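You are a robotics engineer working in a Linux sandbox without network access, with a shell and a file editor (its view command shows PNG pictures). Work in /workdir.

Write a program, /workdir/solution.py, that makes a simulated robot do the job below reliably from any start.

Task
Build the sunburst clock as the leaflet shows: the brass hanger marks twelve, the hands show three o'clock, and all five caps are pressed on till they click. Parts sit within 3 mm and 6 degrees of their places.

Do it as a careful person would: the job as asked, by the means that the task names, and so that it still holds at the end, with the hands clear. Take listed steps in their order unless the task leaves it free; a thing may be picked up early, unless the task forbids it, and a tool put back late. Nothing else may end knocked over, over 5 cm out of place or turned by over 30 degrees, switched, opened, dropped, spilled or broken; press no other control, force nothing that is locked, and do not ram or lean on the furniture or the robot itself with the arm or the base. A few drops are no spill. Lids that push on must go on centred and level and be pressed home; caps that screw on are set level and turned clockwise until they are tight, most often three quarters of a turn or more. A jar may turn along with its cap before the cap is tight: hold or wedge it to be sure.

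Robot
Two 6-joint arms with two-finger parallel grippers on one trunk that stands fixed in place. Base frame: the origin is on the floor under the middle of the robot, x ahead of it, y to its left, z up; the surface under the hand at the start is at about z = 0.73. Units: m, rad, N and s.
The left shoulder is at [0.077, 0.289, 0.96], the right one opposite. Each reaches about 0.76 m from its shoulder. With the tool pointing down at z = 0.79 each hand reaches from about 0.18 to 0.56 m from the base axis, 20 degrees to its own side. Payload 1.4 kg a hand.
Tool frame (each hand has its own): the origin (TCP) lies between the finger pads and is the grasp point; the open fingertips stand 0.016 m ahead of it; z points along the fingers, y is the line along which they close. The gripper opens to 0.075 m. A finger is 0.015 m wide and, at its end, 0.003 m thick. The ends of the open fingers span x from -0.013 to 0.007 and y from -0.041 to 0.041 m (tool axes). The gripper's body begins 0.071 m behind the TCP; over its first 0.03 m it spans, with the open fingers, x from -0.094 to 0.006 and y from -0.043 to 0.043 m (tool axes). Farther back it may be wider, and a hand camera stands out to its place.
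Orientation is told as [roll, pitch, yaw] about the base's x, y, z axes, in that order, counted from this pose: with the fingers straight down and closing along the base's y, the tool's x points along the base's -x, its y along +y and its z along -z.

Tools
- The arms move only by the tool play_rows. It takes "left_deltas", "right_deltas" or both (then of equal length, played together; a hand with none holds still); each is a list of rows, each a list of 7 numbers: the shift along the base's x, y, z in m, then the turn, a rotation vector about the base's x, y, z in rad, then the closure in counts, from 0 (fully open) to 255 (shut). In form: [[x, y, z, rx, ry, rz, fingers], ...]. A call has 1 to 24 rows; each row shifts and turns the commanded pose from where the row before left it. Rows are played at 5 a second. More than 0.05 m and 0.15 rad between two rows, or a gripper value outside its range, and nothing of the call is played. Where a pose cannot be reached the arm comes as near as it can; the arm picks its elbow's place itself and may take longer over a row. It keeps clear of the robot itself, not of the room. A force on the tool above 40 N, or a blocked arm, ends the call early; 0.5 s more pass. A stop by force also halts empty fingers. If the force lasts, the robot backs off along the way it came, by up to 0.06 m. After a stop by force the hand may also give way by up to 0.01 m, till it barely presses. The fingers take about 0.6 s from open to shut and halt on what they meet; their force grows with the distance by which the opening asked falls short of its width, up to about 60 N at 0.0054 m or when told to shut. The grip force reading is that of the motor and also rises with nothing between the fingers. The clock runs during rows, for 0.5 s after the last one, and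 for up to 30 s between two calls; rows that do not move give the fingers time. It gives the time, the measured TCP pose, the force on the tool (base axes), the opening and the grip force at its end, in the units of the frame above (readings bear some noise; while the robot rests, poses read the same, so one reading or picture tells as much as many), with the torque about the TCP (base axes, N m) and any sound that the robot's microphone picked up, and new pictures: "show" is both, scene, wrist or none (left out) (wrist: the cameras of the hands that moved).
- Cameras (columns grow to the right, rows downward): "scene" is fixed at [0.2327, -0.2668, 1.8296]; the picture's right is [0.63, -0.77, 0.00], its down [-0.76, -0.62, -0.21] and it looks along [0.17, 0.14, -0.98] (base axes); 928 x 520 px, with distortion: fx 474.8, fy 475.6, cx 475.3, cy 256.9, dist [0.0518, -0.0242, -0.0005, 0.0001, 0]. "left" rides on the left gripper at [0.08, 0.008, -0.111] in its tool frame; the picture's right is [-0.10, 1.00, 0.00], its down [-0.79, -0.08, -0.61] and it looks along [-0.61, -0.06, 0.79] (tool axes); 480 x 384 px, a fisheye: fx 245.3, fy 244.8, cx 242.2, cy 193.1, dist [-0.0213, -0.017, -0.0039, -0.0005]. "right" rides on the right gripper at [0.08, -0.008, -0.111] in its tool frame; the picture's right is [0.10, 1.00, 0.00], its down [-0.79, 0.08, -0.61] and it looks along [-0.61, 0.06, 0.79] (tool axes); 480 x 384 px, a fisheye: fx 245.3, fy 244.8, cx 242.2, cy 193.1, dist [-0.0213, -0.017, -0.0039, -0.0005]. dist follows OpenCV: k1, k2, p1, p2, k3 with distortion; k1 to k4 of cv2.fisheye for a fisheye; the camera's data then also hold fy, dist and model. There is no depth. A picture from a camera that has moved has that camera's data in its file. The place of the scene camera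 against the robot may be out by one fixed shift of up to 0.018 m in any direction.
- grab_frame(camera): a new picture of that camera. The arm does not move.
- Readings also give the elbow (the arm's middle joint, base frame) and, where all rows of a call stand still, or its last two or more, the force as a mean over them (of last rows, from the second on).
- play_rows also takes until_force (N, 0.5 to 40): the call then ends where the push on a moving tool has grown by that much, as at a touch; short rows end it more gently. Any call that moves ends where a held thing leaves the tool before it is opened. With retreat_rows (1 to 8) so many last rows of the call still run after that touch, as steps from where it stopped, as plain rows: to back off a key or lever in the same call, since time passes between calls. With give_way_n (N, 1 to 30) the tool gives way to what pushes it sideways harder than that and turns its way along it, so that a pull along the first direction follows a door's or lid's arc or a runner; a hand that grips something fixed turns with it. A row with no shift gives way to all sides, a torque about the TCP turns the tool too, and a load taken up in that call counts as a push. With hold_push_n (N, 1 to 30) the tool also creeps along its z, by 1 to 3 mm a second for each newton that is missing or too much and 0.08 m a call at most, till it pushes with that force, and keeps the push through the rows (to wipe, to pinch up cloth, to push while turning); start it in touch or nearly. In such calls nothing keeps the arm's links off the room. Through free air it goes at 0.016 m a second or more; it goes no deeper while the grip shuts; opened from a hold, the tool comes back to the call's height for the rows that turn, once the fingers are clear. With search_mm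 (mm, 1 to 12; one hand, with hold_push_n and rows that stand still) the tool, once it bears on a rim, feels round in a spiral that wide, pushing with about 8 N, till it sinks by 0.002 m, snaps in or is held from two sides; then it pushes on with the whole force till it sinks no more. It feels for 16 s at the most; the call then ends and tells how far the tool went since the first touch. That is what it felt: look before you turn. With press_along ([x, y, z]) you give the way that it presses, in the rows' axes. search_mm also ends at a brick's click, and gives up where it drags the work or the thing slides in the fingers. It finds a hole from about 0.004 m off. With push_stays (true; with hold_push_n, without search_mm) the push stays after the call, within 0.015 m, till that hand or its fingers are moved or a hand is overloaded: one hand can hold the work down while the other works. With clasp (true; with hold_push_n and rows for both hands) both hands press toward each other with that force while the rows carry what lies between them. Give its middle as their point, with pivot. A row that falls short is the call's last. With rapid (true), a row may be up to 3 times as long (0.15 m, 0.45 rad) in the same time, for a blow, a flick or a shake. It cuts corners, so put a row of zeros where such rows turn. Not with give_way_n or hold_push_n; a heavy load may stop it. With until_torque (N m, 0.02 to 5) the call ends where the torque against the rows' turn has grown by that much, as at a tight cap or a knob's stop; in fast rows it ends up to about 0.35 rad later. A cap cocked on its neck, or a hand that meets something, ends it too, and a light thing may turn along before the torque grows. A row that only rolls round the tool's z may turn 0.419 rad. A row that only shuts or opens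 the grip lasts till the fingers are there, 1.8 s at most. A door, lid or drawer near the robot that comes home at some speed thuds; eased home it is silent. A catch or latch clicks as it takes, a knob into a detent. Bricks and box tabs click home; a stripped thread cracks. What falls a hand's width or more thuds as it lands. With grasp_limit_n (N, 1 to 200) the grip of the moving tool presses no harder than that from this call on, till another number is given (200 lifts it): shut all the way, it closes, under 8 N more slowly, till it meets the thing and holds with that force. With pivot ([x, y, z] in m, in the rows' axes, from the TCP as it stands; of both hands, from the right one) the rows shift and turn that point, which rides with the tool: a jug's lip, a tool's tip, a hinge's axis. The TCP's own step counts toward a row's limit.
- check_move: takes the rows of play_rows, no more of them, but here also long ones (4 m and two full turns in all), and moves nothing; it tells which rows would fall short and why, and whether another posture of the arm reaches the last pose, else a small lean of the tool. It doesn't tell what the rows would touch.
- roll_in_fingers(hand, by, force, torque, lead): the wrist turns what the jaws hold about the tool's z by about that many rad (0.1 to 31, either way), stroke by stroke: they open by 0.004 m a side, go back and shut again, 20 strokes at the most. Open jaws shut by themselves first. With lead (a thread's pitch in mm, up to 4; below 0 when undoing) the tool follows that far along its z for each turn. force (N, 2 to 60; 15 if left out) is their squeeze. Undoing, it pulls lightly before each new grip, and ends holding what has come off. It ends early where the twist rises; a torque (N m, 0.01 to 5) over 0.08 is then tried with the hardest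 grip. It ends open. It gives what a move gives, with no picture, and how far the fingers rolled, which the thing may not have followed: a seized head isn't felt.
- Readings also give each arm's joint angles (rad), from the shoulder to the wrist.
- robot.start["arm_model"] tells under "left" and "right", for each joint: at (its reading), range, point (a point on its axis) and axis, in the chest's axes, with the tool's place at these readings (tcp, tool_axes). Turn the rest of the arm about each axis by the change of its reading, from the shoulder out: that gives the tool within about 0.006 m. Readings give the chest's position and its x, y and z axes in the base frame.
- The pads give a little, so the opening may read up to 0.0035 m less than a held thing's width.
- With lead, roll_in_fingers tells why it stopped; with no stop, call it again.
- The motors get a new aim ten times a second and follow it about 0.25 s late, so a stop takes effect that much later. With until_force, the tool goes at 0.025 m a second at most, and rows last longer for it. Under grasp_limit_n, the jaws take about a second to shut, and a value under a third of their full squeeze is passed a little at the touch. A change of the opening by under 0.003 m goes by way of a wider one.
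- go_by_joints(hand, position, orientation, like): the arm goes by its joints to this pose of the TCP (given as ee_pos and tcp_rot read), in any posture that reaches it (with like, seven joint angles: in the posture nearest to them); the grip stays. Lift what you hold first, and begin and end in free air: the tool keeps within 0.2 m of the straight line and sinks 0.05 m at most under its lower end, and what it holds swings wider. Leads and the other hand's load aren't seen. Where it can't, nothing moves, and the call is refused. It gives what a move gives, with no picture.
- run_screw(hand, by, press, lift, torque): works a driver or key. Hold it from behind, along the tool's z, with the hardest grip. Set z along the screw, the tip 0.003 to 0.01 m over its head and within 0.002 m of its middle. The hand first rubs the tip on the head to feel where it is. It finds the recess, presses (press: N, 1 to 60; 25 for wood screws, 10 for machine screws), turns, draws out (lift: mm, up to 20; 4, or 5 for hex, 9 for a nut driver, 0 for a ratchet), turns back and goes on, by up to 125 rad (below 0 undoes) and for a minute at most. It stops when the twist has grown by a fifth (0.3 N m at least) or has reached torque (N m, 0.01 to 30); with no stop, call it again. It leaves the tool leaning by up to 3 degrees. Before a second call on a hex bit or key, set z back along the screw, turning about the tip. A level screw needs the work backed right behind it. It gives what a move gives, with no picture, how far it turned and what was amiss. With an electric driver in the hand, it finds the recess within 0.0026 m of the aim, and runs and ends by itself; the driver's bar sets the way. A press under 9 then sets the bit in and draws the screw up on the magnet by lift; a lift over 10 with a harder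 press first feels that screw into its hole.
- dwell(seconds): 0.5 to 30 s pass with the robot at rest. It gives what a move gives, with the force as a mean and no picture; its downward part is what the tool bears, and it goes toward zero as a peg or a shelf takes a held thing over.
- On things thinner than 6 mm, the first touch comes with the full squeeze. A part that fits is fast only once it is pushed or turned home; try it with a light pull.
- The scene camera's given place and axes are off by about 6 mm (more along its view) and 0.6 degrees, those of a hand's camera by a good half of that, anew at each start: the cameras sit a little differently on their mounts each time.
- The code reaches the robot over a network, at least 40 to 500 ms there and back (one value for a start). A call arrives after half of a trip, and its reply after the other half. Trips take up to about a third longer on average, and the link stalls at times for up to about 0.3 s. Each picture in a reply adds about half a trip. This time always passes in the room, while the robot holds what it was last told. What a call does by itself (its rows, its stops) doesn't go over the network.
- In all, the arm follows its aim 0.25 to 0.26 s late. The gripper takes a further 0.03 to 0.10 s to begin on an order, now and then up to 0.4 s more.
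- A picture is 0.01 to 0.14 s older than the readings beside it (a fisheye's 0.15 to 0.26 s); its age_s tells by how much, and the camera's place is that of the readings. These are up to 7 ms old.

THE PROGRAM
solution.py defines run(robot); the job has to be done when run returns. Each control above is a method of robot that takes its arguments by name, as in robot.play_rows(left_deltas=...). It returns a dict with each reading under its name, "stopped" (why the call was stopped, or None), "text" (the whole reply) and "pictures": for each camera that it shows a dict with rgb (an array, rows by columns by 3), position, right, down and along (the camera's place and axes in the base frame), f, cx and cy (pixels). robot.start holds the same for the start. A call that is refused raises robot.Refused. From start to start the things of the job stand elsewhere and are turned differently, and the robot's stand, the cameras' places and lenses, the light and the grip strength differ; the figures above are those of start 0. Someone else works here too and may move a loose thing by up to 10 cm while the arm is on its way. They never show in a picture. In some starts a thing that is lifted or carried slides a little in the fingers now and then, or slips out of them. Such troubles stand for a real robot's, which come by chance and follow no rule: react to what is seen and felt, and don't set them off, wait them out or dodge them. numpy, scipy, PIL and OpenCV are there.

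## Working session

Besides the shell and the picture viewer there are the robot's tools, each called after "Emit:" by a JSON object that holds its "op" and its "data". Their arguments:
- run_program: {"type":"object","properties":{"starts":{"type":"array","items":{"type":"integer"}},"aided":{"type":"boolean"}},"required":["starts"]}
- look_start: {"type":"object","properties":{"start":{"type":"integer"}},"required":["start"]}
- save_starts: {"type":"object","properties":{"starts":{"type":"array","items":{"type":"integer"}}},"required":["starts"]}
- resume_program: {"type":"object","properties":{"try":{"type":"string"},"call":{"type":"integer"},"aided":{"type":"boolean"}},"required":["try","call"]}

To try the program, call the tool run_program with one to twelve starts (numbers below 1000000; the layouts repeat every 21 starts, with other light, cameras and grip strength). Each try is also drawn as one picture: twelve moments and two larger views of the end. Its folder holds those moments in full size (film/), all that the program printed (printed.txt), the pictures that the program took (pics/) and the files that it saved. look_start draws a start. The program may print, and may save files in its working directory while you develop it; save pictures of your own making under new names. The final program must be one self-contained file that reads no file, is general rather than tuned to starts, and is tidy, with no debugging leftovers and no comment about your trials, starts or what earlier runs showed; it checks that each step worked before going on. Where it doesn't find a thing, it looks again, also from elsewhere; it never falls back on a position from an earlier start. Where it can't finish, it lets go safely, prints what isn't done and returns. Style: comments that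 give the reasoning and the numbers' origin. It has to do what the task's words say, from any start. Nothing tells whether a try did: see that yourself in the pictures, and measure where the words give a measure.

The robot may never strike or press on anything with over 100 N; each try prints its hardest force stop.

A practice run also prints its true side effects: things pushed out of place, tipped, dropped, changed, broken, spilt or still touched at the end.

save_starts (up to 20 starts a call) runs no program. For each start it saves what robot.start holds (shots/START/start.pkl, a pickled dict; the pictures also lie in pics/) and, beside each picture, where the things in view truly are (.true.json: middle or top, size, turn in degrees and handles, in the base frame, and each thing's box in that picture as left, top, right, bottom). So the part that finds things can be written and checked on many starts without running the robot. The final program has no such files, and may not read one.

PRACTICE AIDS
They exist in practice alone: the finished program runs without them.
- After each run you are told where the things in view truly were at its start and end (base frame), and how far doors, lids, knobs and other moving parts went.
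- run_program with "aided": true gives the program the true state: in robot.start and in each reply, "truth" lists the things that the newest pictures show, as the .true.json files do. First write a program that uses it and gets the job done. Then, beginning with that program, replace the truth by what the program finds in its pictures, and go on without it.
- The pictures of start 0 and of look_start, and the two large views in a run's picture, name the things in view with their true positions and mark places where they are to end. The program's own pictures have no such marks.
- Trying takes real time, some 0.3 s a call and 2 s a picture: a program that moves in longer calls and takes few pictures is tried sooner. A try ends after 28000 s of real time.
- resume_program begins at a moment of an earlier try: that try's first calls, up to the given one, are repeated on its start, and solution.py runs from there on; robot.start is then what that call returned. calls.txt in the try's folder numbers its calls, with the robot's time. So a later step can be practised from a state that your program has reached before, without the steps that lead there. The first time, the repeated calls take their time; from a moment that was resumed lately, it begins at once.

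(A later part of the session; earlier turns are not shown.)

```bash
cd /workdir; cat src/80_job.py | head -330
```

```text
# ---------------------------------------------------------------- the job

# Places to look from, about each shoulder: azimuth towards the other arm, radius, height over the table, lean, roll, tilt.
SURVEY = {"right": [(22, 0.36, 0.19, 12, 0, 0), (25, 0.40, 0.17, 12, 60, 0), (42, 0.44, 0.17, 15, 80, 0), (40, 0.27, 0.17, 0, 25, 0),
                    (5, 0.24, 0.17, -5, 0, 0), (-30, 0.24, 0.17, -5, 0, 0), (-62, 0.26, 0.17, 0, -25, 0), (-62, 0.45, 0.17, 15, -70, 0),
                    (-42, 0.49, 0.16, 22, -60, 0), (-20, 0.50, 0.15, 25, -50, 0), (-12, 0.50, 0.15, 25, 50, 0),
                    (8, 0.50, 0.15, 25, 60, 0), (25, 0.44, 0.13, 10, -50, 15)],
          "left": [(40, 0.38, 0.19, 15, 0, 0), (50, 0.42, 0.17, 15, 45, 0), (52, 0.46, 0.15, 20, -30, -12), (30, 0.50, 0.15, 25, -50, 0),
                   (18, 0.50, 0.15, 25, 55, 0), (-5, 0.47, 0.17, 20, 55, 0), (-5, 0.27, 0.17, 0, 0, 0), (30, 0.24, 0.17, -5, 0, 0)]}
PARKED = (-35, 0.28, 0.2, 0, 0, 0)

# A part's place on the clock; `pin` is how far its pin or the arbor reaches above its underside there.
Goal = namedtuple("Goal", "name pose pin")


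def leaflet_steps(clock):
    """The kinds in the leaflet's order, each with its places."""
    def on_pins(hours, seat, top):
        return [Goal(f"at {hour or 12}", clock @ hour_frame(hour) @ shift(PIN_CIRCLE, 0, seat), top - seat) for hour in hours]

    def on_arbor(hour, seat):
        return [Goal("on the arbor", clock @ hour_frame(hour) @ shift(z=seat * MM), ARBOR_TOP - seat * MM)]

    return [(PADAUK, on_pins((0, 3, 6, 9), FLOOR, TALL_PIN)), (MAPLE, on_pins((1, 4, 7, 10), FLOOR, SHORT_PIN)),
            (WALNUT, on_pins((2, 5, 8, 11), FLOOR, SHORT_PIN)), (CAP, on_pins((0, 3, 6, 9), FLOOR + WEDGE_THICK, TALL_PIN)),
            (ROSETTE, on_arbor(0, 34)), (HOUR_HAND, on_arbor(3, 44)), (MINUTE_HAND, on_arbor(0, 53)), (CAP, on_arbor(0, 62))]


def about_shoulder(arm, azimuth, radius, height, lean, roll, tilt):
    inward = DEG if arm.side == "right" else -DEG
    return shift(*arm.chain.root[:2]) @ rz(azimuth * inward) @ shift(radius, 0, TABLE + height) \
        @ ry(-lean * DEG) @ rx(tilt * inward) @ rz(roll * inward) @ DOWN


class Load:
    """A part in the fingers: its pose in the tool's frame as it was gripped, and as it was last seen."""

    def __init__(self, part, in_hand, width, fine):
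        self.part, self.kind, self.width, self.fine = part, part.kind, width, fine
        self.gripped = self.in_hand = in_hand

    def tool_for(self, pose):
        return pose @ inverse(self.in_hand)


Plan = namedtuple("Plan", "cost part arm grasp width opening fine direct")


class Builder:
    """Surveys the table and then fits part after part. The right arm fits, since the base stands before it;
    a part that it can't take in a grasp that suits the clock is first laid out afresh by either arm."""

    def __init__(self, robot):
        self.arms = [Arm(robot, "right"), Arm(robot, "left")]
        self.fitter, self.active = self.arms[0], None
        self.world = self.load = None
        self.tables = {kind: grasp_table(kind) for upright in KINDS for kind in upright.postures}
        self.last_place = np.zeros(3)

    # ------------------------------------------------------------ looking

    def survey(self):
        """Calibrates each arm on the board and the base, and maps the table from the same pictures."""
        board, views = None, []
        for arm in self.arms:
            arm.regain_command()
        for arm, other in (self.arms, self.arms[::-1]):
            other.follow(np.linspace(other.q, other.joints(about_shoulder(other, *PARKED)), 30), speed=0.2)
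            own = []
            for place in SURVEY[arm.side]:
                arm.follow(np.linspace(arm.q, arm.chain.joints(about_shoulder(arm, *place)), 30), speed=0.2)
                own.append(arm.photograph())
            calibration = arm.calibration
            calibration.learn_mount(own)
            board = rough_calibration(calibration, own, board)
            self.world = self.world or World(board)
            for _ in range(2):
                calibration.covariance = calibration.basis @ calibration.basis.T
                fits = [calibration.learn(view, self.world.landmarks, board, [(self.world.landmarks, board)]) for view in own]
            trace("calibrated", arm.side, calibration.errors[3:9] / DEG, np.array([fit.support if fit else 0 for fit in fits]))  #DBG
            arm.white = self.world.white(own)
            for view in own:
                view.white = arm.white
            views += own
            self.active = arm
        self.world.learn_surroundings(views)
        self.world.search(views, 0.35)

    def look(self, arm, resting_at=None):
        """Takes a picture, places the arm by the board and the base in it, and measures how the load sits in the fingers."""
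        view, world, load = arm.photograph(), self.world, self.load
        held = [(load.kind.shape, arm.pose @ load.in_hand)] if load else []
        fit = arm.calibration.learn(view, world.landmarks, world.board, world.blockers(arm.pose[:3, 3]) + held)
        before = arm.pose  #DBG
        arm.correction = view.pose @ inverse(arm.calibration.tool(view.q) @ arm.calibration.mount)
        trace("    look", fit and round(fit.support, 2), fit and fit.count, difference(arm.correction @ before, before) * SC)  #DBG
        known = len(world.parts)
        world.forget_moved(view, held)
        if resting_at is not None:
            load.gripped = inverse(arm.pose) @ shift(z=resting_at - (arm.pose @ load.gripped)[2, 3]) @ arm.pose @ load.gripped
        if load:
            self.measure_load(arm, view)
        elif len(world.parts) < known:
            world.search([view], 0.55)
        return view

    def measure_load(self, arm, view):
        load, tool = self.load, arm.pose
        axes = np.kron(np.eye(2), tool[:3, :3])

        def fit_from(in_hand, scale, height=np.inf):
            # The pads fix a part across their faces far better than along them.
            prior = axes @ spread(np.array([1.5, 0.7, 1]) * MM * scale, np.array([1.2, 2.5, 1.5]) * DEG * scale) @ axes.T
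            prior -= np.outer(prior[2], prior[2]) / (prior[2, 2] + height ** 2)
            return fit_edges(view, load.kind.shape, tool @ in_hand, prior)

        # A part's size in the picture tells its distance to 2 mm only; its height is known better from where it lay.
        fits = [fit_from(load.gripped, 1, 0.1 * MM)]
        if fits[0].support < 0.6:
            # The part has slid, swung between the pads, or turned until its sides lie on them.
            upward = inverse(load.gripped)[:3, :3].T[:, 2]
            turns = [(0, 0, 0)] + [(0, a, 0) for a in (-20, -10, 10, 20)] + [upward * a for a in (-36, -24, -12, 12, 24, 36)]
            starts = [load.in_hand]
            starts += [TIP @ nudge(np.eye(4), np.r_[0, 0, 0, turn] * DEG) @ inverse(TIP) @ load.gripped for turn in turns]
            fits += [fit_from(start, 2) for start in starts]
        fit = max(fits, key=lambda fit: fit.support + 0.06 * (fit is fits[0]))
        trace("    load", fits[0].support, fit.support, fit.count, difference(inverse(tool) @ fit.pose, load.gripped) * SC)  #DBG
        snap(view, "load", [(load.kind.shape, fit.pose, ()), (self.world.landmarks, self.world.board, self.world.blockers(tool[:3, 3]) + [(load.kind.shape, fit.pose)])], fit.pose[:3, 3])  #DBG
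        if fit.support > 0.35:
            load.in_hand = inverse(tool) @ fit.pose
            if fit is not fits[0]:
                load.gripped = load.in_hand

    def find(self, kind):
        """Looks for a missing part, first from where its last place is best seen."""
        places = [(arm, about_shoulder(arm, *place)) for arm in self.arms for place in SURVEY[arm.side]]

        def remoteness(item):
            camera = item[1] @ item[0].calibration.mount
            return norm(hit_level(camera[:3, 3], camera[:3, 2] - 0.4 * camera[:3, 1], BOARD_TOP) - self.last_place)

        places.sort(key=remoteness)
        views = []
        for arm, place in places[:3] + sorted(places[3:], key=lambda item: item[0] is not places[2][0]):
            self.travel(arm, place)
            views.append(self.look(arm))
            self.world.search(views[-1:], 0.55)
            if self.loose(kind):
                return
        self.world.search(views, 0.35)
        if not self.loose(kind):
            raise Trouble(f"no loose {kind.name} is to be seen")

    def loose(self, kind):
        return [part for part in self.world.parts if part.kind.upright is kind and not part.fitted]

    # ------------------------------------------------------------ going from place to place

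    def travel(self, arm, target):
        """Up, across and down, no higher than needed: a part that slips then has no long way to fall."""
        if self.active is not arm:
            self.park(self.active)
            self.active = arm
        arm.regain_command()
        arm.forget_place()
        obstacles, start = Obstacles(self.world.heights()), arm.pose
        carried = apply(self.load.in_hand, self.load.kind.tops[::4] * (1, 1, 0)) if self.load else TIP[None, :3, 3]
        for z in TABLE + np.arange(0.03, 0.25, 0.008):
            ends = np.array([arm.raised(start, z), arm.raised(target, z)])
            poses = arm.calibration.tool(np.linspace(*arm.joints(ends), 60))
            swing = arm.joints(shift(z=np.linspace(*ends[:, 2, 3], 60) - poses[:, 2, 3]) @ poses)
            swing[:, 2] = np.maximum(swing[:, 2], 0.1)
            poses = arm.calibration.tool(swing)
            points = apply(poses, carried)
            # In motion the arm may hang 1 cm below its path.
            if min(obstacles.room(poses, arm.width, obstacles.far).min(), (points[..., 2] - obstacles.far[cells(points)]).min()) > 0.011:
                break
        paths = [arm.line(start, ends[0]), swing, arm.line(ends[1], target)]
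        arm.follow(*[path for path in paths if abs(path[-1] - path[0]).max() > 0.003], speed=0.13 if self.load else 0.18)

    def park(self, arm):
        self.travel(arm, about_shoulder(arm, *PARKED))

    def rise(self, arm, by):
        arm.move(arm.raised(arm.pose, arm.pose[2, 3] + by))

    # ------------------------------------------------------------ choosing

    def fit_costs(self, kind, goals, in_hand, width, obstacles):
        """For each way of holding a part, the costs of its goals, and of each pose that looks the same there."""
        return np.stack([place_costs(self.fitter, shift(z=7 * MM * (kind in WEDGES)) @ turned(kind, goal.pose), in_hand, width,
                                     obstacles, goal.pin + 6 * MM) for goal in goals], 1)

    def grasp_values(self, kind, goals):
        """What remains to be paid after each grasp of a kind, if the part goes on at once."""
        table = self.tables[kind]
        values = np.where(table.fine, 0.0, np.inf)
        if kind is kind.upright and goals:
            obstacles = Obstacles(self.world.heights([part for part in self.world.parts if not part.fitted]))
            values[table.fine] = self.fit_costs(kind, goals, inverse(table.pose[table.fine]), table.width[table.fine], obstacles).min((1, 2))
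        return values

    def plan(self, part, goals, without=(), pose=None):
        """The cheapest way to take a part: straight to a goal, or to lay it out afresh, which costs 4 more."""
        table, obstacles = self.tables[part.kind], Obstacles(self.world.heights([part, *without]))
        values, plans = self.grasp_values(part.kind, goals), []
        upright, pose = part.kind is part.kind.upright, part.pose if pose is None else pose
        for arm in self.arms:
            if norm(part.middle[:2] - arm.chain.root[:2]) > 0.8:
                continue
            costs, openings = pick_costs(arm, turned(part.kind, pose), table, obstacles)
            grasps = turned(part.kind, np.eye(4)) @ table.pose[:, None]
            for other, grasp in part.tried:
                step = difference(grasps, grasp)
                costs += 1.5 * (other is arm) * np.exp(-norm(step[..., 3:]) / 0.25)
            onward = values + (0 if upright else 4) if goals and (arm is self.fitter or not upright) else np.inf + values
            aside = (4 if upright else 8) + 3 * part.moves
            costs += np.minimum(onward, aside)[:, None] + 0.3 * (arm is not self.active)
            n, k = np.unravel_index(costs.argmin(), costs.shape)
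            plans.append(Plan(costs[n, k], part, arm, grasps[n, k], table.width[n], openings[n, k], table.fine[n],
                              upright and onward[n] < aside))
        return min(plans, key=lambda plan: plan.cost, default=Plan(np.inf, part, *[None] * 6))

    def advance(self, kind, goals):
        """One move towards fitting a part of a kind; a goal that is reached leaves the list."""
        if not self.loose(kind):
            self.find(kind)
        plans = [self.plan(part, goals) for part in self.loose(kind)]
        plan = min(plans, key=lambda plan: plan.cost + 6 * max(0, 0.5 - plan.part.quality))
        if np.isinf(plan.cost):
            return self.set_free(max(self.loose(kind), key=lambda part: part.quality - 0.3 * part.moves), goals)
        if self.pick(plan):
            if not (plan.direct and self.fit(goals)):
                self.lay_out(plan.arm, goals)

    def set_free(self, part, goals):
        """A part that no grasp fits is either hemmed in by a neighbour, which is moved, or out of reach and is drawn nearer."""
        for other in self.world.parts:
            if other is not part and not other.fitted and norm(other.middle - part.middle) < 0.11 \
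                    and np.isfinite(self.plan(part, goals, [other]).cost):
                plan = self.plan(other, [])
                if np.isfinite(plan.cost):
                    return self.pick(plan) and self.lay_out(plan.arm, [])
        self.drag(part, goals)

    # ------------------------------------------------------------ handling

    def confirm(self, arm, part):
        """Looks at a part from just above it. True if it lies as it was thought to."""
        view = self.look(arm)
        seen = self.world.relocate(part, view)
        step = difference(seen.pose, part.pose)
        trace("   seen", seen.kind.name, seen.quality, step * SC)  #DBG
        snap(view, "seen", [(seen.kind.shape, seen.pose, ())], part.middle)  #DBG
        self.last_place = part.middle
        if seen.quality < 0.42 or part not in self.world.parts:
            self.world.parts = [other for other in self.world.parts if other is not part]
            self.world.search([view], 0.55)
            return False
        same = seen.kind is part.kind and norm(seen.middle - part.middle) < 6 * MM and norm(step[3:]) < 7 * DEG
        part.kind, part.pose, part.quality = seen.kind, seen.pose, seen.quality
        return same

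    def pick(self, plan):
        arm, part = plan.arm, plan.part
        trace("PICK", part.kind.name, part.middle * 1e3, arm.side, "cost", plan.cost, "direct" * int(plan.direct), "fine" * int(plan.fine), "lean", 180 - slope(plan.grasp) / DEG, "turn", wrap(np.arctan2(plan.grasp[0, 1], plan.grasp[1, 1]), np.pi) / DEG, "w", plan.width * 1e3, plan.opening * 1e3)  #DBG
        above = shift(z=part.kind.height + 8 * MM - (plan.grasp @ TIP)[2, 3])
        self.travel(arm, above @ part.pose @ plan.grasp)
        arm.open(plan.opening)
        if not self.confirm(arm, part):
            return False
        part.tried.append((arm, plan.grasp))
        target = part.pose @ plan.grasp
        arm.settle(shift(z=-5 * MM) @ above @ target, 1.5 * MM, 10 * MM, 2)
        arm.move(target, 0.04)
        arm.settle(target, 1.5 * MM, 0.7 * MM if plan.fine and part.kind in WEDGES else 1.2 * MM, 3)
        arm.move(arm.pose)
        arm.grip(40 if part.kind is CAP else 20)
        in_hand = inverse(arm.pose) @ part.pose
        in_hand[1, 3] = inverse(plan.grasp)[1, 3]
        trace("   gripped", arm.width * 1e3, arm.miss(target) * 1e3)  #DBG
        if arm.width < 0.5 * plan.width:
            raise Trouble(f"the fingers missed the {part.kind.name}")
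        if part.kind in HANDS:
            paint(self.world.fixed, prism(circle(13 * MM, 12), -BLOCK, 0), part.pose)
        self.world.parts.remove(part)
        self.load = Load(part, in_hand, plan.width, plan.fine)
        self.rise(arm, 18 * MM)
        self.look(arm)
        if arm.width < 0.4 * plan.width:
            raise Trouble(f"the {part.kind.name} was left behind")
        return True

    def release(self, arm, kind, pose):
        """Lets go of the load, which is then taken to lie at a pose."""
        part, width = self.load.part, max(self.load.width, arm.width + 2 * MM)
        arm.move(arm.pose)
        arm.open(width + 8 * MM)
        part.kind, part.pose, part.tried, self.load = kind, pose, [], None
        self.world.parts.append(part)
        self.rise(arm, 28 * MM)
        return part

    def lay_out(self, arm, goals):
        """Puts the load down on a free, level spot from which the next grasp is easy; a cap is turned towards upright."""
        load, world = self.load, self.world
        kind, rest, result = load.kind, np.eye(4), np.eye(4)
        if load.fine and kind is not kind.upright:
            # Tipped by 70 degrees a cap falls the rest of a quarter turn by itself.
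            rest = tipped(load.in_hand)
            corners = apply(rest, kind.corners)
            rest = shift(*-corners[:, :2].mean(0), -corners[:, 2].min()) @ rest
            crown = rest[:3, :3] @ kind.crown
            kind, result = CAP if crown[2] > 0.7 else LYING_CAP, rz(np.arctan2(crown[1], crown[0]))
        heights = world.heights()
        uneven = (heights > world.ground) | ~world.in_play | (world.base_distance < 0.13) | (abs(world.board_depth) < CELL)
        room = cv2.distanceTransform((~uneven).astype(np.uint8), cv2.DIST_L2, 3) * CELL
        spots = np.c_[MAP[::8, ::8].reshape(-1, 2), world.ground[::8, ::8].ravel()][room[::8, ::8].ravel() > 0.02]
        spots = spots[np.all([abs(norm(spots[:, :2] - one.chain.root[:2]) - 0.42) < 0.16 for one in (arm, self.fitter)], 0)]
        frames = shift(*spots.T)[:, None] @ rz(np.arange(0, 360, 30) * DEG)
        lying = frames @ result @ shift(*-kind.middle)
        spare = room[cells(apply(lying, kind.tops[::6]))].min(-1)
        costs = np.where(spare > 5 * MM, 0.02 / (spare + 1e-6), np.inf) + 2 * norm(spots - arm.pose[:3, 3])[:, None] \
            + 0.5 * (spots[:, 2:] < BOARD_TOP)
        poses, obstacles, ok = frames @ rest @ shift(*-load.kind.middle), Obstacles(heights), np.isfinite(costs)
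        costs[ok] += place_costs(arm, poses[ok], load.in_hand[None], load.width, obstacles, 20 * MM)[0]
        table, values = self.tables[kind], self.grasp_values(kind, goals)
        onward, ok = np.full(costs.shape, 10.0), np.isfinite(costs)
```

```bash
cd /workdir; cat src/80_job.py | tail -n +331
```

```text
        useful = np.isfinite(values)
        onward[ok] = (effort(self.fitter, lying[ok][:, None] @ table.pose[useful], 15 * MM) + (table.cost + values)[useful]).min(1, initial=10)
        costs += onward.min(1, keepdims=True) if kind.is_round else onward
        if not np.isfinite(costs.min(initial=np.inf)):
            raise Trouble(f"there is no room to put down the {kind.name}")
        best = np.unravel_index(costs.argmin(), costs.shape)
        trace("LAY", kind.name, spots[best[0]] * 1e3, "cost", costs[best], "onward", onward[best], "spare", spare[best] * 1e3)  #DBG
        self.travel(arm, load.tool_for(shift(z=20 * MM) @ poses[best]))
        self.look(arm)
        arm.move(load.tool_for(poses[best]), 0.04)
        arm.settle(load.tool_for(poses[best]), 5 * MM, 1.5 * MM, 2)
        lying = shift(*-arm.miss(load.tool_for(poses[best]))[:2]) @ lying[best]
        part = self.release(arm, kind, lying)
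        part.moves += kind is load.kind
        self.last_place = part.middle

    def touch(self, arms, part, point, way, force):
        """Presses the shut fingertips on a part and draws them along a way, or returns False where no arm can."""
        obstacles, best = Obstacles(self.world.heights([part])), (np.inf,)
        for arm in arms:
            tools, costs = touch_poses(arm, point)
            for ends in (shift(z=2 * MM) @ tools, shift(*way[:2], 2 * MM) @ tools):
                costs = costs + effort(arm, ends, 10 * MM) + np.where(obstacles.room(ends, 0.0) > 0, 0, np.inf)
            best = min(best, (costs.min(), arm, tools[costs.argmin()]), key=lambda option: option[0])
        return best

    def drag(self, part, goals):
        """Draws a part by its top to where it can be gripped. The pads hold better on it than it does on the table."""
        heights = cv2.dilate(self.world.heights([part]), disc(2 * MM))
        underside = apply(part.pose, part.kind.tops[::3] * (1, 1, 0))
        nearest = min(self.arms, key=lambda arm: norm(arm.chain.root[:2] - part.middle[:2]))
        inward = unit(nearest.chain.root[:2] - part.middle[:2])
        options = []
        for direction in at_height(circle(1, 16), 0):
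            steps = np.arange(1, 14) * 5 * MM
            points = underside + steps[:, None, None] * direction
            # It may slide on over a step that it already rests on, but not up a new one.
            free = np.cumprod((heights[cells(points)] < np.maximum(points[..., 2], heights[cells(underside)].max()) + MM).all(1)) > 0
            if free[1] and direction[:2] @ inward > -0.1:
                way = steps[free][-1] * direction
                options.append((min(self.plan(part, goals, pose=shift(*way) @ part.pose).cost, 20) - 30 * way[:2] @ inward, way))
        for _, way in sorted(options, key=lambda option: option[0]):
            for nearer in (3 * MM, 10 * MM, 17 * MM):
                point = apply(part.pose, np.r_[part.kind.middle + nearer * inward @ part.pose[:2, :2], part.kind.height])
                cost, *how = self.touch(self.arms, part, point, way, 0)
                if np.isfinite(cost):
                    trace("DRAG", part.kind.name, part.middle * 1e3, way * 1e3, nearer, cost)  #DBG
                    return self.press(*how, part, 7, way)
        part.moves += 1
        raise Trouble(f"the {part.kind.name} is out of reach")

    def press(self, arm, tool, part, force, way=None):
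        on_part = inverse(part.pose) @ tool
        self.travel(arm, shift(z=12 * MM) @ tool)
        arm.grip(20)
        if not part.fitted and not self.confirm(arm, part):
            return
        tool = part.pose @ on_part
        arm.settle(shift(z=5 * MM) @ tool, 1.5 * MM, 3 * MM, 2)
        arm.move(tool, 0.03)
        arm.move(arm.pose, force=(0, 0, -force))
        if way is not None:
            # Wood slides on the table at about two thirds of the load.
            pull, start = force * (0.6 * unit(way) - (0, 0, 1)), arm.pose
            arm.move(start, force=pull * (0.5, 0.5, 1))
            arm.move(shift(*way) @ start, 0.03, pull)
            trace("   dragged", (arm.pose - start)[:3, 3] * 1e3)  #DBG
            part.pose = shift(*(arm.pose - start)[:2, 3]) @ part.pose
        arm.move(arm.pose)
        self.rise(arm, 25 * MM)
        if way is not None:
            self.confirm(arm, part)

    # ------------------------------------------------------------ fitting

    def bring(self, pose, across, up, tries=4):
        return self.fitter.settle(self.load.tool_for(pose), across, up, tries)

    def offset(self, pose):
        """The load's shift and turn from a pose, in that pose's axes."""
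        return difference(inverse(pose) @ self.fitter.pose @ self.load.in_hand, np.eye(4))

    def height_over(self, pose):
        return self.offset(pose)[2]

    def fit(self, goals):
        """Sets the load on its pin and lets go. False if it is held in a way that suits no goal."""
        arm, load, world = self.fitter, self.load, self.world
        costs = self.fit_costs(load.kind, goals, load.in_hand[None], load.width, Obstacles(world.heights()))[0]
        costs += 0.15 * norm(difference(np.array([load.tool_for(turned(load.kind, goal.pose)) for goal in goals]), arm.pose)[..., 3:])
        if np.isinf(costs.min()):
            return False
        g, k = np.unravel_index(costs.argmin(), costs.shape)
        goal, seat = goals[g], turned(load.kind, goals[g].pose)[k]
        trace("FIT", load.kind.name, goal.name, costs.min())  #DBG
        self.last_place = seat[:3, 3]
        sides = [np.sign(apply(inverse(seat), part.middle)[1]) for part in world.parts
                 if part.fitted and load.kind in WEDGES and norm(part.pose[:3, 3] - seat[:3, 3]) < 0.05]
        # Beside or between its neighbours a wedge comes down further out, where there is room, and slides in above its pin.
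        entry = seat @ shift(8 * MM, -1.5 * MM * sum(sides), WEDGE_THICK) if sides else seat @ shift(z=goal.pin)
        self.travel(arm, load.tool_for(shift(z=6 * MM) @ entry))
        self.look(arm)
        for aside in np.vstack([np.zeros((3, 2)), circle(1.0 * MM, 5), circle(2.0 * MM, 7)]):
            if sides and self.height_over(seat) > WEDGE_THICK - 2 * MM and not self.enter_slot(seat, entry, goal.pin):
                continue
            aim = seat @ shift(*aside)
            for _ in range(3):
                self.bring(aim @ shift(z=goal.pin + 1.8 * MM), 0.5 * MM, 0.9 * MM)
                self.look(arm)
                if norm(arm.miss(load.tool_for(aim))[:2]) < 0.7 * MM:
                    break
            trace("   hover", self.offset(seat) * SC - (0, 0, goal.pin * 1e3, 0, 0, 0))  #DBG
            arm.step(load.tool_for(aim @ shift(z=goal.pin - 4.5 * MM)), in_free_air=False)
            sunk = goal.pin - self.height_over(seat)
            tips = (arm.pose @ TIP)[2, 3] - seat[2, 3] - WEDGE_THICK
            trace("   try", aside * 1e3, "sunk", sunk * 1e3, "tips", tips * 1e3, self.offset(seat) * SC, arm.reply["right_ft_force"])  #DBG
            if sunk > (1.2 if sides else 2.5) * MM:
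                break
            # It stands on the pin, which tells how deep it sits in the fingers.
            self.look(arm, resting_at=seat[2, 3] + goal.pin)
            trace("   stands", self.offset(seat) * SC)  #DBG
            arm.step(shift(z=2.5 * MM) @ arm.pose, in_free_air=False)
        else:
            self.rise(arm, 20 * MM)
            load.part.moves -= 1
            return False
        if not sides:
            arm.move(load.tool_for(aim), 0.04)
            trace("   down", self.height_over(seat) * 1e3)  #DBG
        if load.kind is CAP:
            for force in (8, 15, 22, 30):
                arm.heard = ""
                arm.move(arm.pose, force=(0, 0, -force))
                trace("   pressed", force, self.height_over(seat) * 1e3, arm.miss(load.tool_for(aim)) * 1e3, arm.reply["right_ft_force"], "click" in arm.heard)  #DBG
                if "click" in arm.heard:
                    break
        part = self.release(arm, load.kind, seat)
        if self.check_seat(part, goal):
            goals.pop(g)
        return True

    def enter_slot(self, seat, entry, pin):
        """Lowers a wedge to between its neighbours' tops and its pin's top, and slides it over the pin."""
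        arm, load = self.fitter, self.load
        low = entry @ shift(z=pin + 3 * MM - WEDGE_THICK)
        self.bring(entry @ shift(z=2.5 * MM), 1.2 * MM, 2 * MM)
        arm.move(load.tool_for(low), 0.03)
        self.bring(low, 3 * MM, 1.2 * MM, 1)
        trace("   slot", self.height_over(seat) * 1e3, arm.miss(load.tool_for(low)) * 1e3)  #DBG
        if self.height_over(seat) > WEDGE_THICK - 1.5 * MM:
            self.rise(arm, 6 * MM)
            return False
        arm.move(load.tool_for(seat @ shift(z=pin + 2.5 * MM)), 0.02)
        self.look(arm)
        return True

    def check_seat(self, part, goal):
        """Whether a part that was let go lies at its goal rather than on top of its pin or its neighbours."""
        world, seat = self.world, part.pose
        view = self.look(self.fitter)
        prior = spread([1.0 * MM] * 3, [0.7 * DEG] * 2, 1e-4 if part.kind.is_round else 2.5 * DEG)
        fit = fit_edges(view, part.kind.shape, seat, prior, world.blockers(seat[:3, 3], [part]))
        perched = world.locate(part.kind, seat, view, 2.5 * MM, [part])
        step = difference(fit.pose, seat)
        trace("   seat", fit.support, step * SC, "tint", world.tinted(part.kind, fit.pose, view), "perched", perched.quality, difference(perched.pose, seat) * SC)  #DBG
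        snap(view, "seat", [(part.kind.shape, fit.pose, ())], part.middle)  #DBG
        part.fitted = fit.support > 0.4 and fit.support > perched.quality - 0.02 and norm(step[:3]) < 2.5 * MM
        part.pose = fit.pose if part.fitted else perched.pose
        return part.fitted

    # ------------------------------------------------------------ all of it

    def recover(self):
        """After trouble: lets go of what is held, at the ground if it is in the air, and gets clear."""
        arm, load, self.load = self.active, self.load, None
        if load and arm.width > 0.4 * load.width:
            corners = apply(arm.pose @ load.in_hand, load.kind.tops * (1, 1, 0))
            arm.move(shift(z=-(corners[:, 2] - self.world.heights()[cells(corners)]).min().clip(0)) @ arm.pose)
        if load:
            self.last_place = arm.pose[:3, 3]
        arm.open(max(arm.width + 10 * MM, 30 * MM))
        self.rise(arm, 35 * MM)
        arm.regain_command()
        self.world.search([self.look(arm)], 0.55)

    def build(self):
        self.survey()
        self.steps = leaflet_steps(self.world.clock)
        for kind, goals in self.steps:
            for _ in range(8 * len(goals) + 8):
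                if not goals:
                    break
                try:
                    self.advance(kind, goals)
                except Trouble as trouble:
                    print(trouble)
                    trace("TROUBLE", trouble)  #DBG
                    self.recover()
            if goals:
                break
        self.park(self.active)
        for kind, goals in self.steps:
            for goal in goals:
                print("Not done:", kind.name, goal.name)


def run(robot):
    Builder(robot).build()
```

```bash
cd /workdir; cat src/10_geometry.py src/20_kinematics.py src/35_models.py src/45_calibration.py
```

```text
from collections import namedtuple
from itertools import product

import cv2
import numpy as np
from scipy.optimize import least_squares
from scipy.spatial import ConvexHull
from scipy.spatial.transform import Rotation

MM = 0.001
DEG = np.pi / 180


# ---------------------------------------------------------------- rigid motions (4 x 4, or stacks of them)

def spin(axis, angle):
    angle = np.asarray(angle, float)
    T = np.zeros(angle.shape + (4, 4)) + np.eye(4)
    i, j = (axis + 1) % 3, (axis + 2) % 3
    T[..., i, i] = T[..., j, j] = np.cos(angle)
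    T[..., j, i] = np.sin(angle)
    T[..., i, j] = -np.sin(angle)
    return T


def rx(angle):
    return spin(0, angle)


def ry(angle):
    return spin(1, angle)


def rz(angle):
    return spin(2, angle)


def shift(x=0.0, y=0.0, z=0.0):
    xyz = np.stack(np.broadcast_arrays(x, y, z), -1)
    T = np.zeros(xyz.shape[:-1] + (4, 4)) + np.eye(4)
    T[..., :3, 3] = xyz
    return T


def inverse(T):
    return np.linalg.inv(T)


def apply(T, points):
    return points @ np.swapaxes(T[..., :3, :3], -1, -2) + T[..., None, :3, 3] if np.ndim(points) > 1 \
        else T[..., :3, :3] @ points + T[..., :3, 3]


def nudge(T, step):
    """T shifted by step[:3] and turned about its own origin by step[3:], both in the outer axes."""
    out = T.copy()
    out[:3, :3] = cv2.Rodrigues(np.asarray(step[3:], float))[0] @ T[:3, :3]
    out[:3, 3] += step[:3]
    return out


def difference(A, B):
    """The step for which nudge(B, step) is A."""
    turn = A[..., :3, :3] @ np.swapaxes(B[..., :3, :3], -1, -2)
    turn = Rotation.from_matrix(turn.reshape(-1, 3, 3)).as_rotvec().reshape(turn.shape[:-1])
    return np.concatenate([A[..., :3, 3] - B[..., :3, 3], turn], -1)


def wrap(angle, period=2 * np.pi):
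    return (angle + period / 2) % period - period / 2


def heading(T):
    return np.arctan2(T[..., 1, 0], T[..., 0, 0])


def slope(T):
    """Angle between the z axis of T and the vertical."""
    return np.arccos(np.clip(T[..., 2, 2], -1, 1))


def norm(v):
    return np.linalg.norm(v, axis=-1)


DOWN = ry(np.pi)  # the tool with its fingers straight down, closing along y


# ---------------------------------------------------------------- kinematics

class Chain:
    """Closed-form kinematics of one arm, with its sizes taken from robot.start["arm_model"].

    Joints: azimuth, shoulder, elbow (0 when stretched), wrist pitch, wrist side, roll.
    """

    def __init__(self, start, side):
        model = start["arm_model"][side]
        real = [0, 1, 3, 4, 5, 6]
        point = np.array(model["point"])[real] + start["chest position"]
        axis = np.array(model["axis"])[real]
        tool = shift(*(np.array(model["tcp"]) + start["chest position"]))
        tool[:3, :3] = np.array(model["tool_axes"]).T
        # The side and roll axes cross in the wrist's middle.
        wrist = point[5] + axis[5] * ((point[4] - point[5]) @ axis[5])
        self.root = np.r_[point[0, :2], point[1, 2]]
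        self.offset = norm(point[1] - self.root)
        self.links = norm(np.diff([point[1], point[2], point[3], wrist], axis=0))
        self.tcp = -apply(inverse(tool), wrist)
        at = self.joints(tool)
        spare = np.array(model["range"])[real] - np.array(model["at"])[real, None]
        half = np.diff(spare)[:, 0] / 2
        self.low = np.r_[-2.0, at[1], 0.0, at[3], -half[4:]] + spare[:, 0] * [0, 1, 0, 1, 0, 0]
        self.high = np.r_[2.0, at[1:4] + spare[1:4, 1], half[4:]]

    def pose(self, q):
        q = np.moveaxis(q, -1, 0)
        T = shift(*self.root) @ rz(q[0]) @ shift(self.offset)
        for angle, length in zip(q[1:4], self.links):
            T = T @ ry(angle) @ shift(z=length)
        return T @ rx(q[4]) @ rz(q[5]) @ shift(*self.tcp)

    def joints(self, T):
        """Elbow-up joint angles; out of reach the elbow comes out below 0."""
        wrist = apply(T, -self.tcp) - self.root
        azimuth = np.arctan2(wrist[..., 1], wrist[..., 0])
        R = rz(-azimuth) @ T
        pitch = np.arctan2(R[..., 0, 2], R[..., 2, 2]) % (2 * np.pi)
        a, b, c = self.links
        r = np.hypot(wrist[..., 0], wrist[..., 1]) - self.offset - c * np.sin(pitch)
        z = wrist[..., 2] - c * np.cos(pitch)
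        cosine = (r * r + z * z - a * a - b * b) / (2 * a * b)
        elbow = np.where(cosine > 1, 1 - cosine, np.arccos(np.clip(cosine, -1, 1)))
        shoulder = np.arctan2(r, z) - np.arctan2(b * np.sin(elbow), a + b * np.cos(elbow))
        return np.stack([azimuth, shoulder, elbow, pitch - shoulder - elbow,
                         -np.arcsin(np.clip(R[..., 1, 2], -1, 1)), np.arctan2(R[..., 1, 0], R[..., 1, 1])], -1)

    def margin(self, q):
        """Least distance of a joint from its limits; the elbow is kept a further 0.2 rad off the stretched arm."""
        return np.minimum(q - self.low - [0, 0, 0.2, 0, 0, 0], self.high - q).min(-1)


# ---------------------------------------------------------------- the kit and the gripper
# Sizes were measured from pictures. Heights on the base count from the top of the board that it stands on;
# the frame of a part has its origin at the part's underside.

TABLE = 0.730
BOARD_TOP = TABLE + 9 * MM
BOARD_LOW, BOARD_HIGH = np.array([-137.7, -399.5]) * MM, np.array([160.8, 399.5]) * MM  # corners, from the base's middle
BASE_RADIUS = 111.7 * MM
FLOOR, RIM_TOP, SHORT_PIN, TALL_PIN, ARBOR_TOP = np.array([21.0, 26.8, 27.3, 40.3, 68.4]) * MM
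PIN_CIRCLE = 80 * MM
WEDGE_TIP, WEDGE_END, WEDGE_GAP, WEDGE_THICK = np.array([16.6, 99.6, 0.33, 13.05]) * MM


def rectangle(low, high):
    return np.array([low, (high[0], low[1]), high, (low[0], high[1])])


def hour_frame(hour):
    """In the base's frame x points to twelve, and the hours run clockwise."""
    return rz(-hour * np.pi / 6)


def wedge_half_width(radius):
    return radius * np.tan(np.pi / 12) - WEDGE_GAP


def wedge_shape():
    """A twelfth of the dial along x, with its origin at the pin hole."""
    arc = np.linspace(-1, 1, 9) * (np.pi / 12 - WEDGE_GAP / WEDGE_END)
    tip = wedge_half_width(WEDGE_TIP)
    outline = np.vstack([(WEDGE_TIP, -tip), WEDGE_END * np.c_[np.cos(arc), np.sin(arc)], (WEDGE_TIP, tip)])
    return prism(outline - (PIN_CIRCLE, 0), 0, WEDGE_THICK)


def hand_shape(widest, half_width, tip):
    """A clock hand along x (sizes in mm): the hub, and the blade and the tail at the hub's foot."""
    blade = prism(np.array([(10.4, -3.3), (widest, -half_width), (tip, 0), (widest, half_width), (10.4, 3.3)]) * MM, 0, 2 * MM)
    tail = prism(np.array([(-26, -6), (-10.4, -3.8), (-10.4, 3.8), (-26, 6)]) * MM, 0, 2 * MM)
    return lathe([(11, 0), (11, 9)], 24) + bore(3.1, 9) + blade + tail


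def base_shape():
    rings = lathe([(111.7, 0), (111.7, 26.8), (101.1, 26.8), (101.1, 21)], 96, 8 * MM, solid=False)
    rings = Shape(rings.edges, [np.vstack([at_height(circle(BASE_RADIUS, 24), z) for z in (0, FLOOR - MM)])])
    return rings + lathe([(14.7, 21), (14.7, 32.2)], 24, 4 * MM) + lathe([(2.7, 32.2), (2.7, 68.4)], 12, 3 * MM)


def pins_shape():
    pins = [lathe([(2.5, FLOOR / MM), (2.5, (SHORT_PIN if hour % 3 else TALL_PIN) / MM)], 10, 4 * MM, solid=False)
            .moved(hour_frame(hour) @ shift(PIN_CIRCLE)) for hour in range(12)]
    return sum(pins[1:], pins[0])


class Kind:
    """A kind of part in one posture. Its tint is that of its top against the board's, with the tint's spread:
    log red/green, log blue/green and log brightness. `upright` is the same part the right way up, and
    `crown` the direction in which that one's top points here."""

    def __init__(self, name, count, shape, tint, is_round=False, upright=None, crown=(0, 0, 1)):
        self.name, self.count, self.shape, self.tint, self.is_round = name, count, shape, tint, is_round
        self.upright, self.crown, self.postures = upright or self, np.array(crown), []
        self.upright.postures.append(self)
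        self.corners = np.vstack(shape.solids)
        self.height = self.corners[:, 2].max()
        grid = np.mgrid[-72:73:1.5, -30:31:1.5].reshape(2, -1).T * MM
        self.footprint = grid[shape.top(grid) > 0]
        self.tops = np.c_[self.footprint, shape.top(self.footprint)]
        self.middle = np.average(self.footprint, 0, self.tops[:, 2])
        self.radius = norm(self.footprint - self.middle).max()


PADAUK = Kind("padauk wedge", 4, wedge_shape() + bore(3, WEDGE_THICK / MM), ((0.70, -0.16, -0.6), (0.1, 0.06, 0.35)))
MAPLE = Kind("maple wedge", 4, wedge_shape(), ((0.115, -0.15, 0.44), (0.03, 0.03, 0.14)))
WALNUT = Kind("walnut wedge", 4, wedge_shape(), ((0.26, -0.12, -0.7), (0.05, 0.045, 0.25)))
ROSETTE = Kind("rosette", 1, lathe([(25, 1), (25, 8.2)], 48, 3 * MM) + bore(3.1, 8.2),
               ((0.45, -0.33, -0.25), (0.06, 0.06, 0.25)), is_round=True)
HOUR_HAND = Kind("hour hand", 1, hand_shape(36, 6.5, 52), ((0.06, 0.03, -0.85), (0.05, 0.06, 0.3)))
MINUTE_HAND = Kind("minute hand", 1, hand_shape(54, 4.5, 71), HOUR_HAND.tint)
CAP = Kind("cap", 5, lathe([(7.3, 0), (7.3, 8.5), (5, 10.7), (0.5, 11.8)], 20, 1.5 * MM),
           ((0.31, -0.72, -0.45), (0.09, 0.2, 0.4)), is_round=True)
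UPTURNED_CAP = Kind("upturned cap", 0, CAP.shape.moved(shift(z=CAP.height) @ ry(np.pi)) + bore(3, CAP.height / MM),
                    CAP.tint, is_round=True, upright=CAP, crown=(0, 0, -1))
LYING_CAP = Kind("lying cap", 0, CAP.shape.moved(shift(-CAP.height / 2, 0, 7.3 * MM) @ ry(np.pi / 2)),
                 CAP.tint, upright=CAP, crown=(1, 0, 0))
WEDGES, HANDS = [PADAUK, MAPLE, WALNUT], [HOUR_HAND, MINUTE_HAND]
KINDS = WEDGES + [ROSETTE] + HANDS + [CAP]
BLOCK = 7 * MM  # the hands are delivered on blocks of this height


def board_shape():
    edges = prism(rectangle(BOARD_LOW, BOARD_HIGH), TABLE - BOARD_TOP, 0, 10 * MM).edges
    return Shape(edges[edges[:, 2] > -MM], [])


# A finger in the tool's frame, in mm: z, front edge x, inner face and outer face y (from the opening's edge).
FINGER = np.array([(16, -5.2, 0.15, 2.5), (4.4, -15.8, 0.15, 4.7), (-10, -28.7, 0.9, 7.2), (-22.6, -42, 2.2, 12.2),
                   (-40, -70, 2.6, 19.6), (-54, -96, 2.4, 24), (-63, -96, 2.4, 23)]) * MM
FINGER_BACK = 7 * MM
FINGER_TIP = FINGER[0, 0]


def finger_rings(width, side):
    rings = [at_height(rectangle((front, width / 2 + inner), (FINGER_BACK, width / 2 + outer)), z)
             for z, front, inner, outer in FINGER[::-1]]
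    return np.array(rings)[:, ::side] * (1, side, 1)


def fingertips_shape(width):
    """Only the outline of the fingers' ends: against the table it is sharp in any light."""
    edges = np.vstack([loft(finger_rings(width, side), 1.5 * MM).edges for side in (1, -1)])
    edges[:, 12] = 0
    return Shape(edges[edges[:, 2] > -30 * MM], [])


# ---------------------------------------------------------------- calibration

class Calibration:
    """Where one hand and its camera truly are for given readings.

    The errors are a shift of the whole arm (3), an offset of each joint (6), the sag under gravity of joints two
    to five (4) and the lean of the trunk (2). A Kalman filter learns them from pictures of the board and the base.
    """

    # The readings are 2 to 6 degrees off, nearly all of it in the wrist; the usual sag was measured on the arm.
    USUAL = np.r_[0, 0, 0, 0, 0, 0.7, 0, 0, 0, 0.2, 1.45, 0.55, -1.8, 0, -0.7] * DEG
    SIGMA = np.r_[[8 * MM] * 3, np.array([0.7, 0.5, 0.4, 4, 3, 3, 0.4, 0.3, 0.3, 0.5, 0.15, 0.5]) * DEG]
    # What the calibration leaves over from one posture to the next.
    PLAY = spread([0.8 * MM] * 3, [0.07 * DEG] * 3, [0.2 * DEG] * 3, [0] * 6)

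    def __init__(self, chain, mount):
        self.chain, self.mount = chain, mount
        # With the tool straight ahead the fingertips are only millimetres off, whatever the offsets are.
        ahead = chain.joints(shift(*chain.root + (0.35, 0, 0)) @ DOWN)
        basis = np.eye(15)
        basis[:3, 3:] = -difference(self.tool(ahead, 1e-6 * basis[3:]), chain.pose(ahead))[:, :3].T * 1e6
        self.usual, self.basis = basis @ self.USUAL, basis * self.SIGMA
        self.errors, self.covariance = self.usual, self.basis @ self.basis.T

    def offsets(self, q, errors):
        """Each joint sags by its lever to the gripper's weight, counted from the lever of a middling posture."""
        pitches = np.cumsum(q[..., 1:4], -1)
        levers = np.cumsum((np.sin(pitches) * (self.chain.links + (0, 0, 0.08)))[..., ::-1], -1)[..., ::-1]
        loads = np.concatenate([levers / (0.4, 0.3, 0.15) - (1, 1, 0), -np.cos(pitches[..., 2:]) * np.sin(q[..., 4:5])], -1)
        return errors[..., 3:9] + (loads * errors[..., 9:13]) @ np.eye(6)[1:5]

    def footing(self, errors):
        return shift(*(errors[..., :3] + self.chain.root).T) @ rx(errors[..., 13]) @ ry(errors[..., 14]) \
            @ shift(*-self.chain.root)

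    def tool(self, q, errors=None):
        errors = self.errors if errors is None else errors
        return self.footing(errors) @ self.chain.pose(q + self.offsets(q, errors))

    def joints(self, T):
        """The readings at which the tool truly has the pose T."""
        q = true = self.chain.joints(inverse(self.footing(self.errors)) @ T)
        for _ in range(3):
            q = true - self.offsets(q, self.errors)
        return q

    def predict(self, view):
        view.pose = self.tool(view.q) @ self.mount

    def learn_mount(self, views):
        """The fingers are in every picture, and their outline places the camera against them."""
        covariance = spread([4 * MM] * 3, [0.25 * DEG] * 3)
        found = []
        for view in views:
            view.pose, view.free[:] = self.mount, True
            found.append(fit_edges(view, fingertips_shape(view.width), np.eye(4), covariance))
        steps = np.array([difference(fit.pose, np.eye(4)) for fit in found])
        self.mount = inverse(nudge(np.eye(4), np.median(steps, 0))) @ self.mount
        for view in views:
            view.mask_gripper(self.mount)

    def learn(self, view, shape, place, blockers=()):
        """Fits a shape that stands at a known place; corrects the view's pose by it and updates the errors."""
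        self.predict(view)
        seems = self.tool(view.q) @ inverse(self.tool(view.q, self.errors + 1e-6 * np.eye(15))) @ place
        jacobian = difference(seems, place).T * 1e6
        expected = jacobian @ (self.covariance + self.PLAY) @ jacobian.T
        fit = fit_edges(view, shape, place, expected, blockers)
        step = difference(fit.pose, place)
        # A weak or very surprising fit has caught the wrong edges (30 is far out for chi-square with 6 degrees).
        if fit.support < 0.38 or step @ np.linalg.solve(expected, step) > 30:
            return None
        gain = self.covariance @ jacobian.T @ np.linalg.inv(expected)
        self.errors = self.errors + gain @ step
        self.covariance = self.covariance - gain @ (expected - fit.covariance) @ gain.T
        view.pose = place @ inverse(fit.pose) @ view.pose
        return fit


def chroma(rgb):
    """Log ratios red/green and blue/green; they change little with the brightness."""
    level = np.log(np.asarray(rgb, np.float32) + 4)
    return level[..., [0, 2]] - level[..., 1:2]


def hit_level(origins, rays, z):
    return origins + rays * ((z - origins[..., 2]) / np.minimum(rays[..., 2], -0.05))[..., None]


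def board_depth(points):
    """How far points of the base's frame lie inside the board's edge (below 0 outside)."""
    return np.minimum(points[..., :2] - BOARD_LOW, BOARD_HIGH - points[..., :2]).min(-1)


def rough_calibration(calibration, views, board=None):
    """Brings an arm to within a few pixels by colour alone: the board is the one blue thing on a wooden table.

    Without a board's pose given, it is found and returned; the arm's own shift in x and y then counts as none.
    """
    pixels = np.mgrid[6:views[0].rgb.shape[1]:10, 6:views[0].rgb.shape[0]:10].reshape(2, -1).T.astype(float)
    index, rays, colours = [], [], []
    for i, view in enumerate(views):
        calibration.predict(view)
        seen = pixels[view.shows(pixels)]
        points = hit_level(view.pose[:3, 3], view.rays(seen) @ view.pose[:3, :3].T, BOARD_TOP)
        seen = seen[norm(points - view.pose[:3, 3]) < 0.5]
        index += [i] * len(seen)
        rays.append(view.rays(seen))
        colours.append(cv2.blur(view.rgb, (5, 5))[seen[:, 1].astype(int), seen[:, 0].astype(int)])
    rays, colours, q = np.vstack(rays), np.vstack(colours), np.array([view.q for view in views])
    redness = chroma(colours) @ (1, -1)
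    lit = colours[:, 1] > 70
    # Wood is some 0.4 redder than the board, and the leaflet's paper some 0.15.
    blue = lit & (redness < np.percentile(redness[lit], 12) + 0.11)

    def ground(errors):
        cameras = (calibration.tool(q, errors) @ calibration.mount)[index]
        return hit_level(cameras[:, :3, 3], np.einsum("nij,nj->ni", cameras[:, :3, :3], rays), BOARD_TOP)

    def misfit(points, place, scale):
        local = apply(inverse(place), points)
        inside = np.minimum(board_depth(local), norm(local[:, :2]) - BASE_RADIUS - 0.004)
        # Parts lie on the board, so a pixel that isn't blue there says less.
        wrong = np.maximum(0, np.where(blue, -inside, inside))
        return np.where(blue, 1, 0.7) * np.tanh(wrong / scale)

    free = [0, 1, 2, 6, 7, 8]
    if board is None:
        points = ground(calibration.errors)[::4]
        middle = np.median(ground(calibration.errors)[blue], 0)
        places = [shift(middle[0] + x, middle[1] + y, BOARD_TOP) @ rz(turn) for x in np.arange(-0.09, 0.1, 0.03)
                  for y in np.arange(-0.21, 0.22, 0.03) for turn in np.arange(-30, 31, 15) * DEG]
        depths = (board_depth(apply(inverse(place), points)) for place in places)
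        scores = [((depth > 0) & (norm(points[:, :2] - place[:2, 3]) > BASE_RADIUS)) @ (blue[::4] - 0.5)
                  for depth, place in zip(depths, places)]
        board, free = places[np.argmax(scores)], free[2:]

    def unpack(x):
        errors = calibration.usual + calibration.basis[:, free] @ x[:len(free)]
        return errors, board @ (shift(*x[4:6] * 0.05) @ rz(x[6] * 0.1) if len(x) > 6 else np.eye(4))

    x = np.zeros(6 if len(free) == 6 else 7)
    for scale in (0.04, 0.015, 0.006):
        x = least_squares(lambda x: np.r_[misfit(ground(unpack(x)[0]), unpack(x)[1], scale), 0.5 * x], x,
                          ftol=1e-3, diff_step=None, max_nfev=15).x
    calibration.errors, board = unpack(x)
    return board
```

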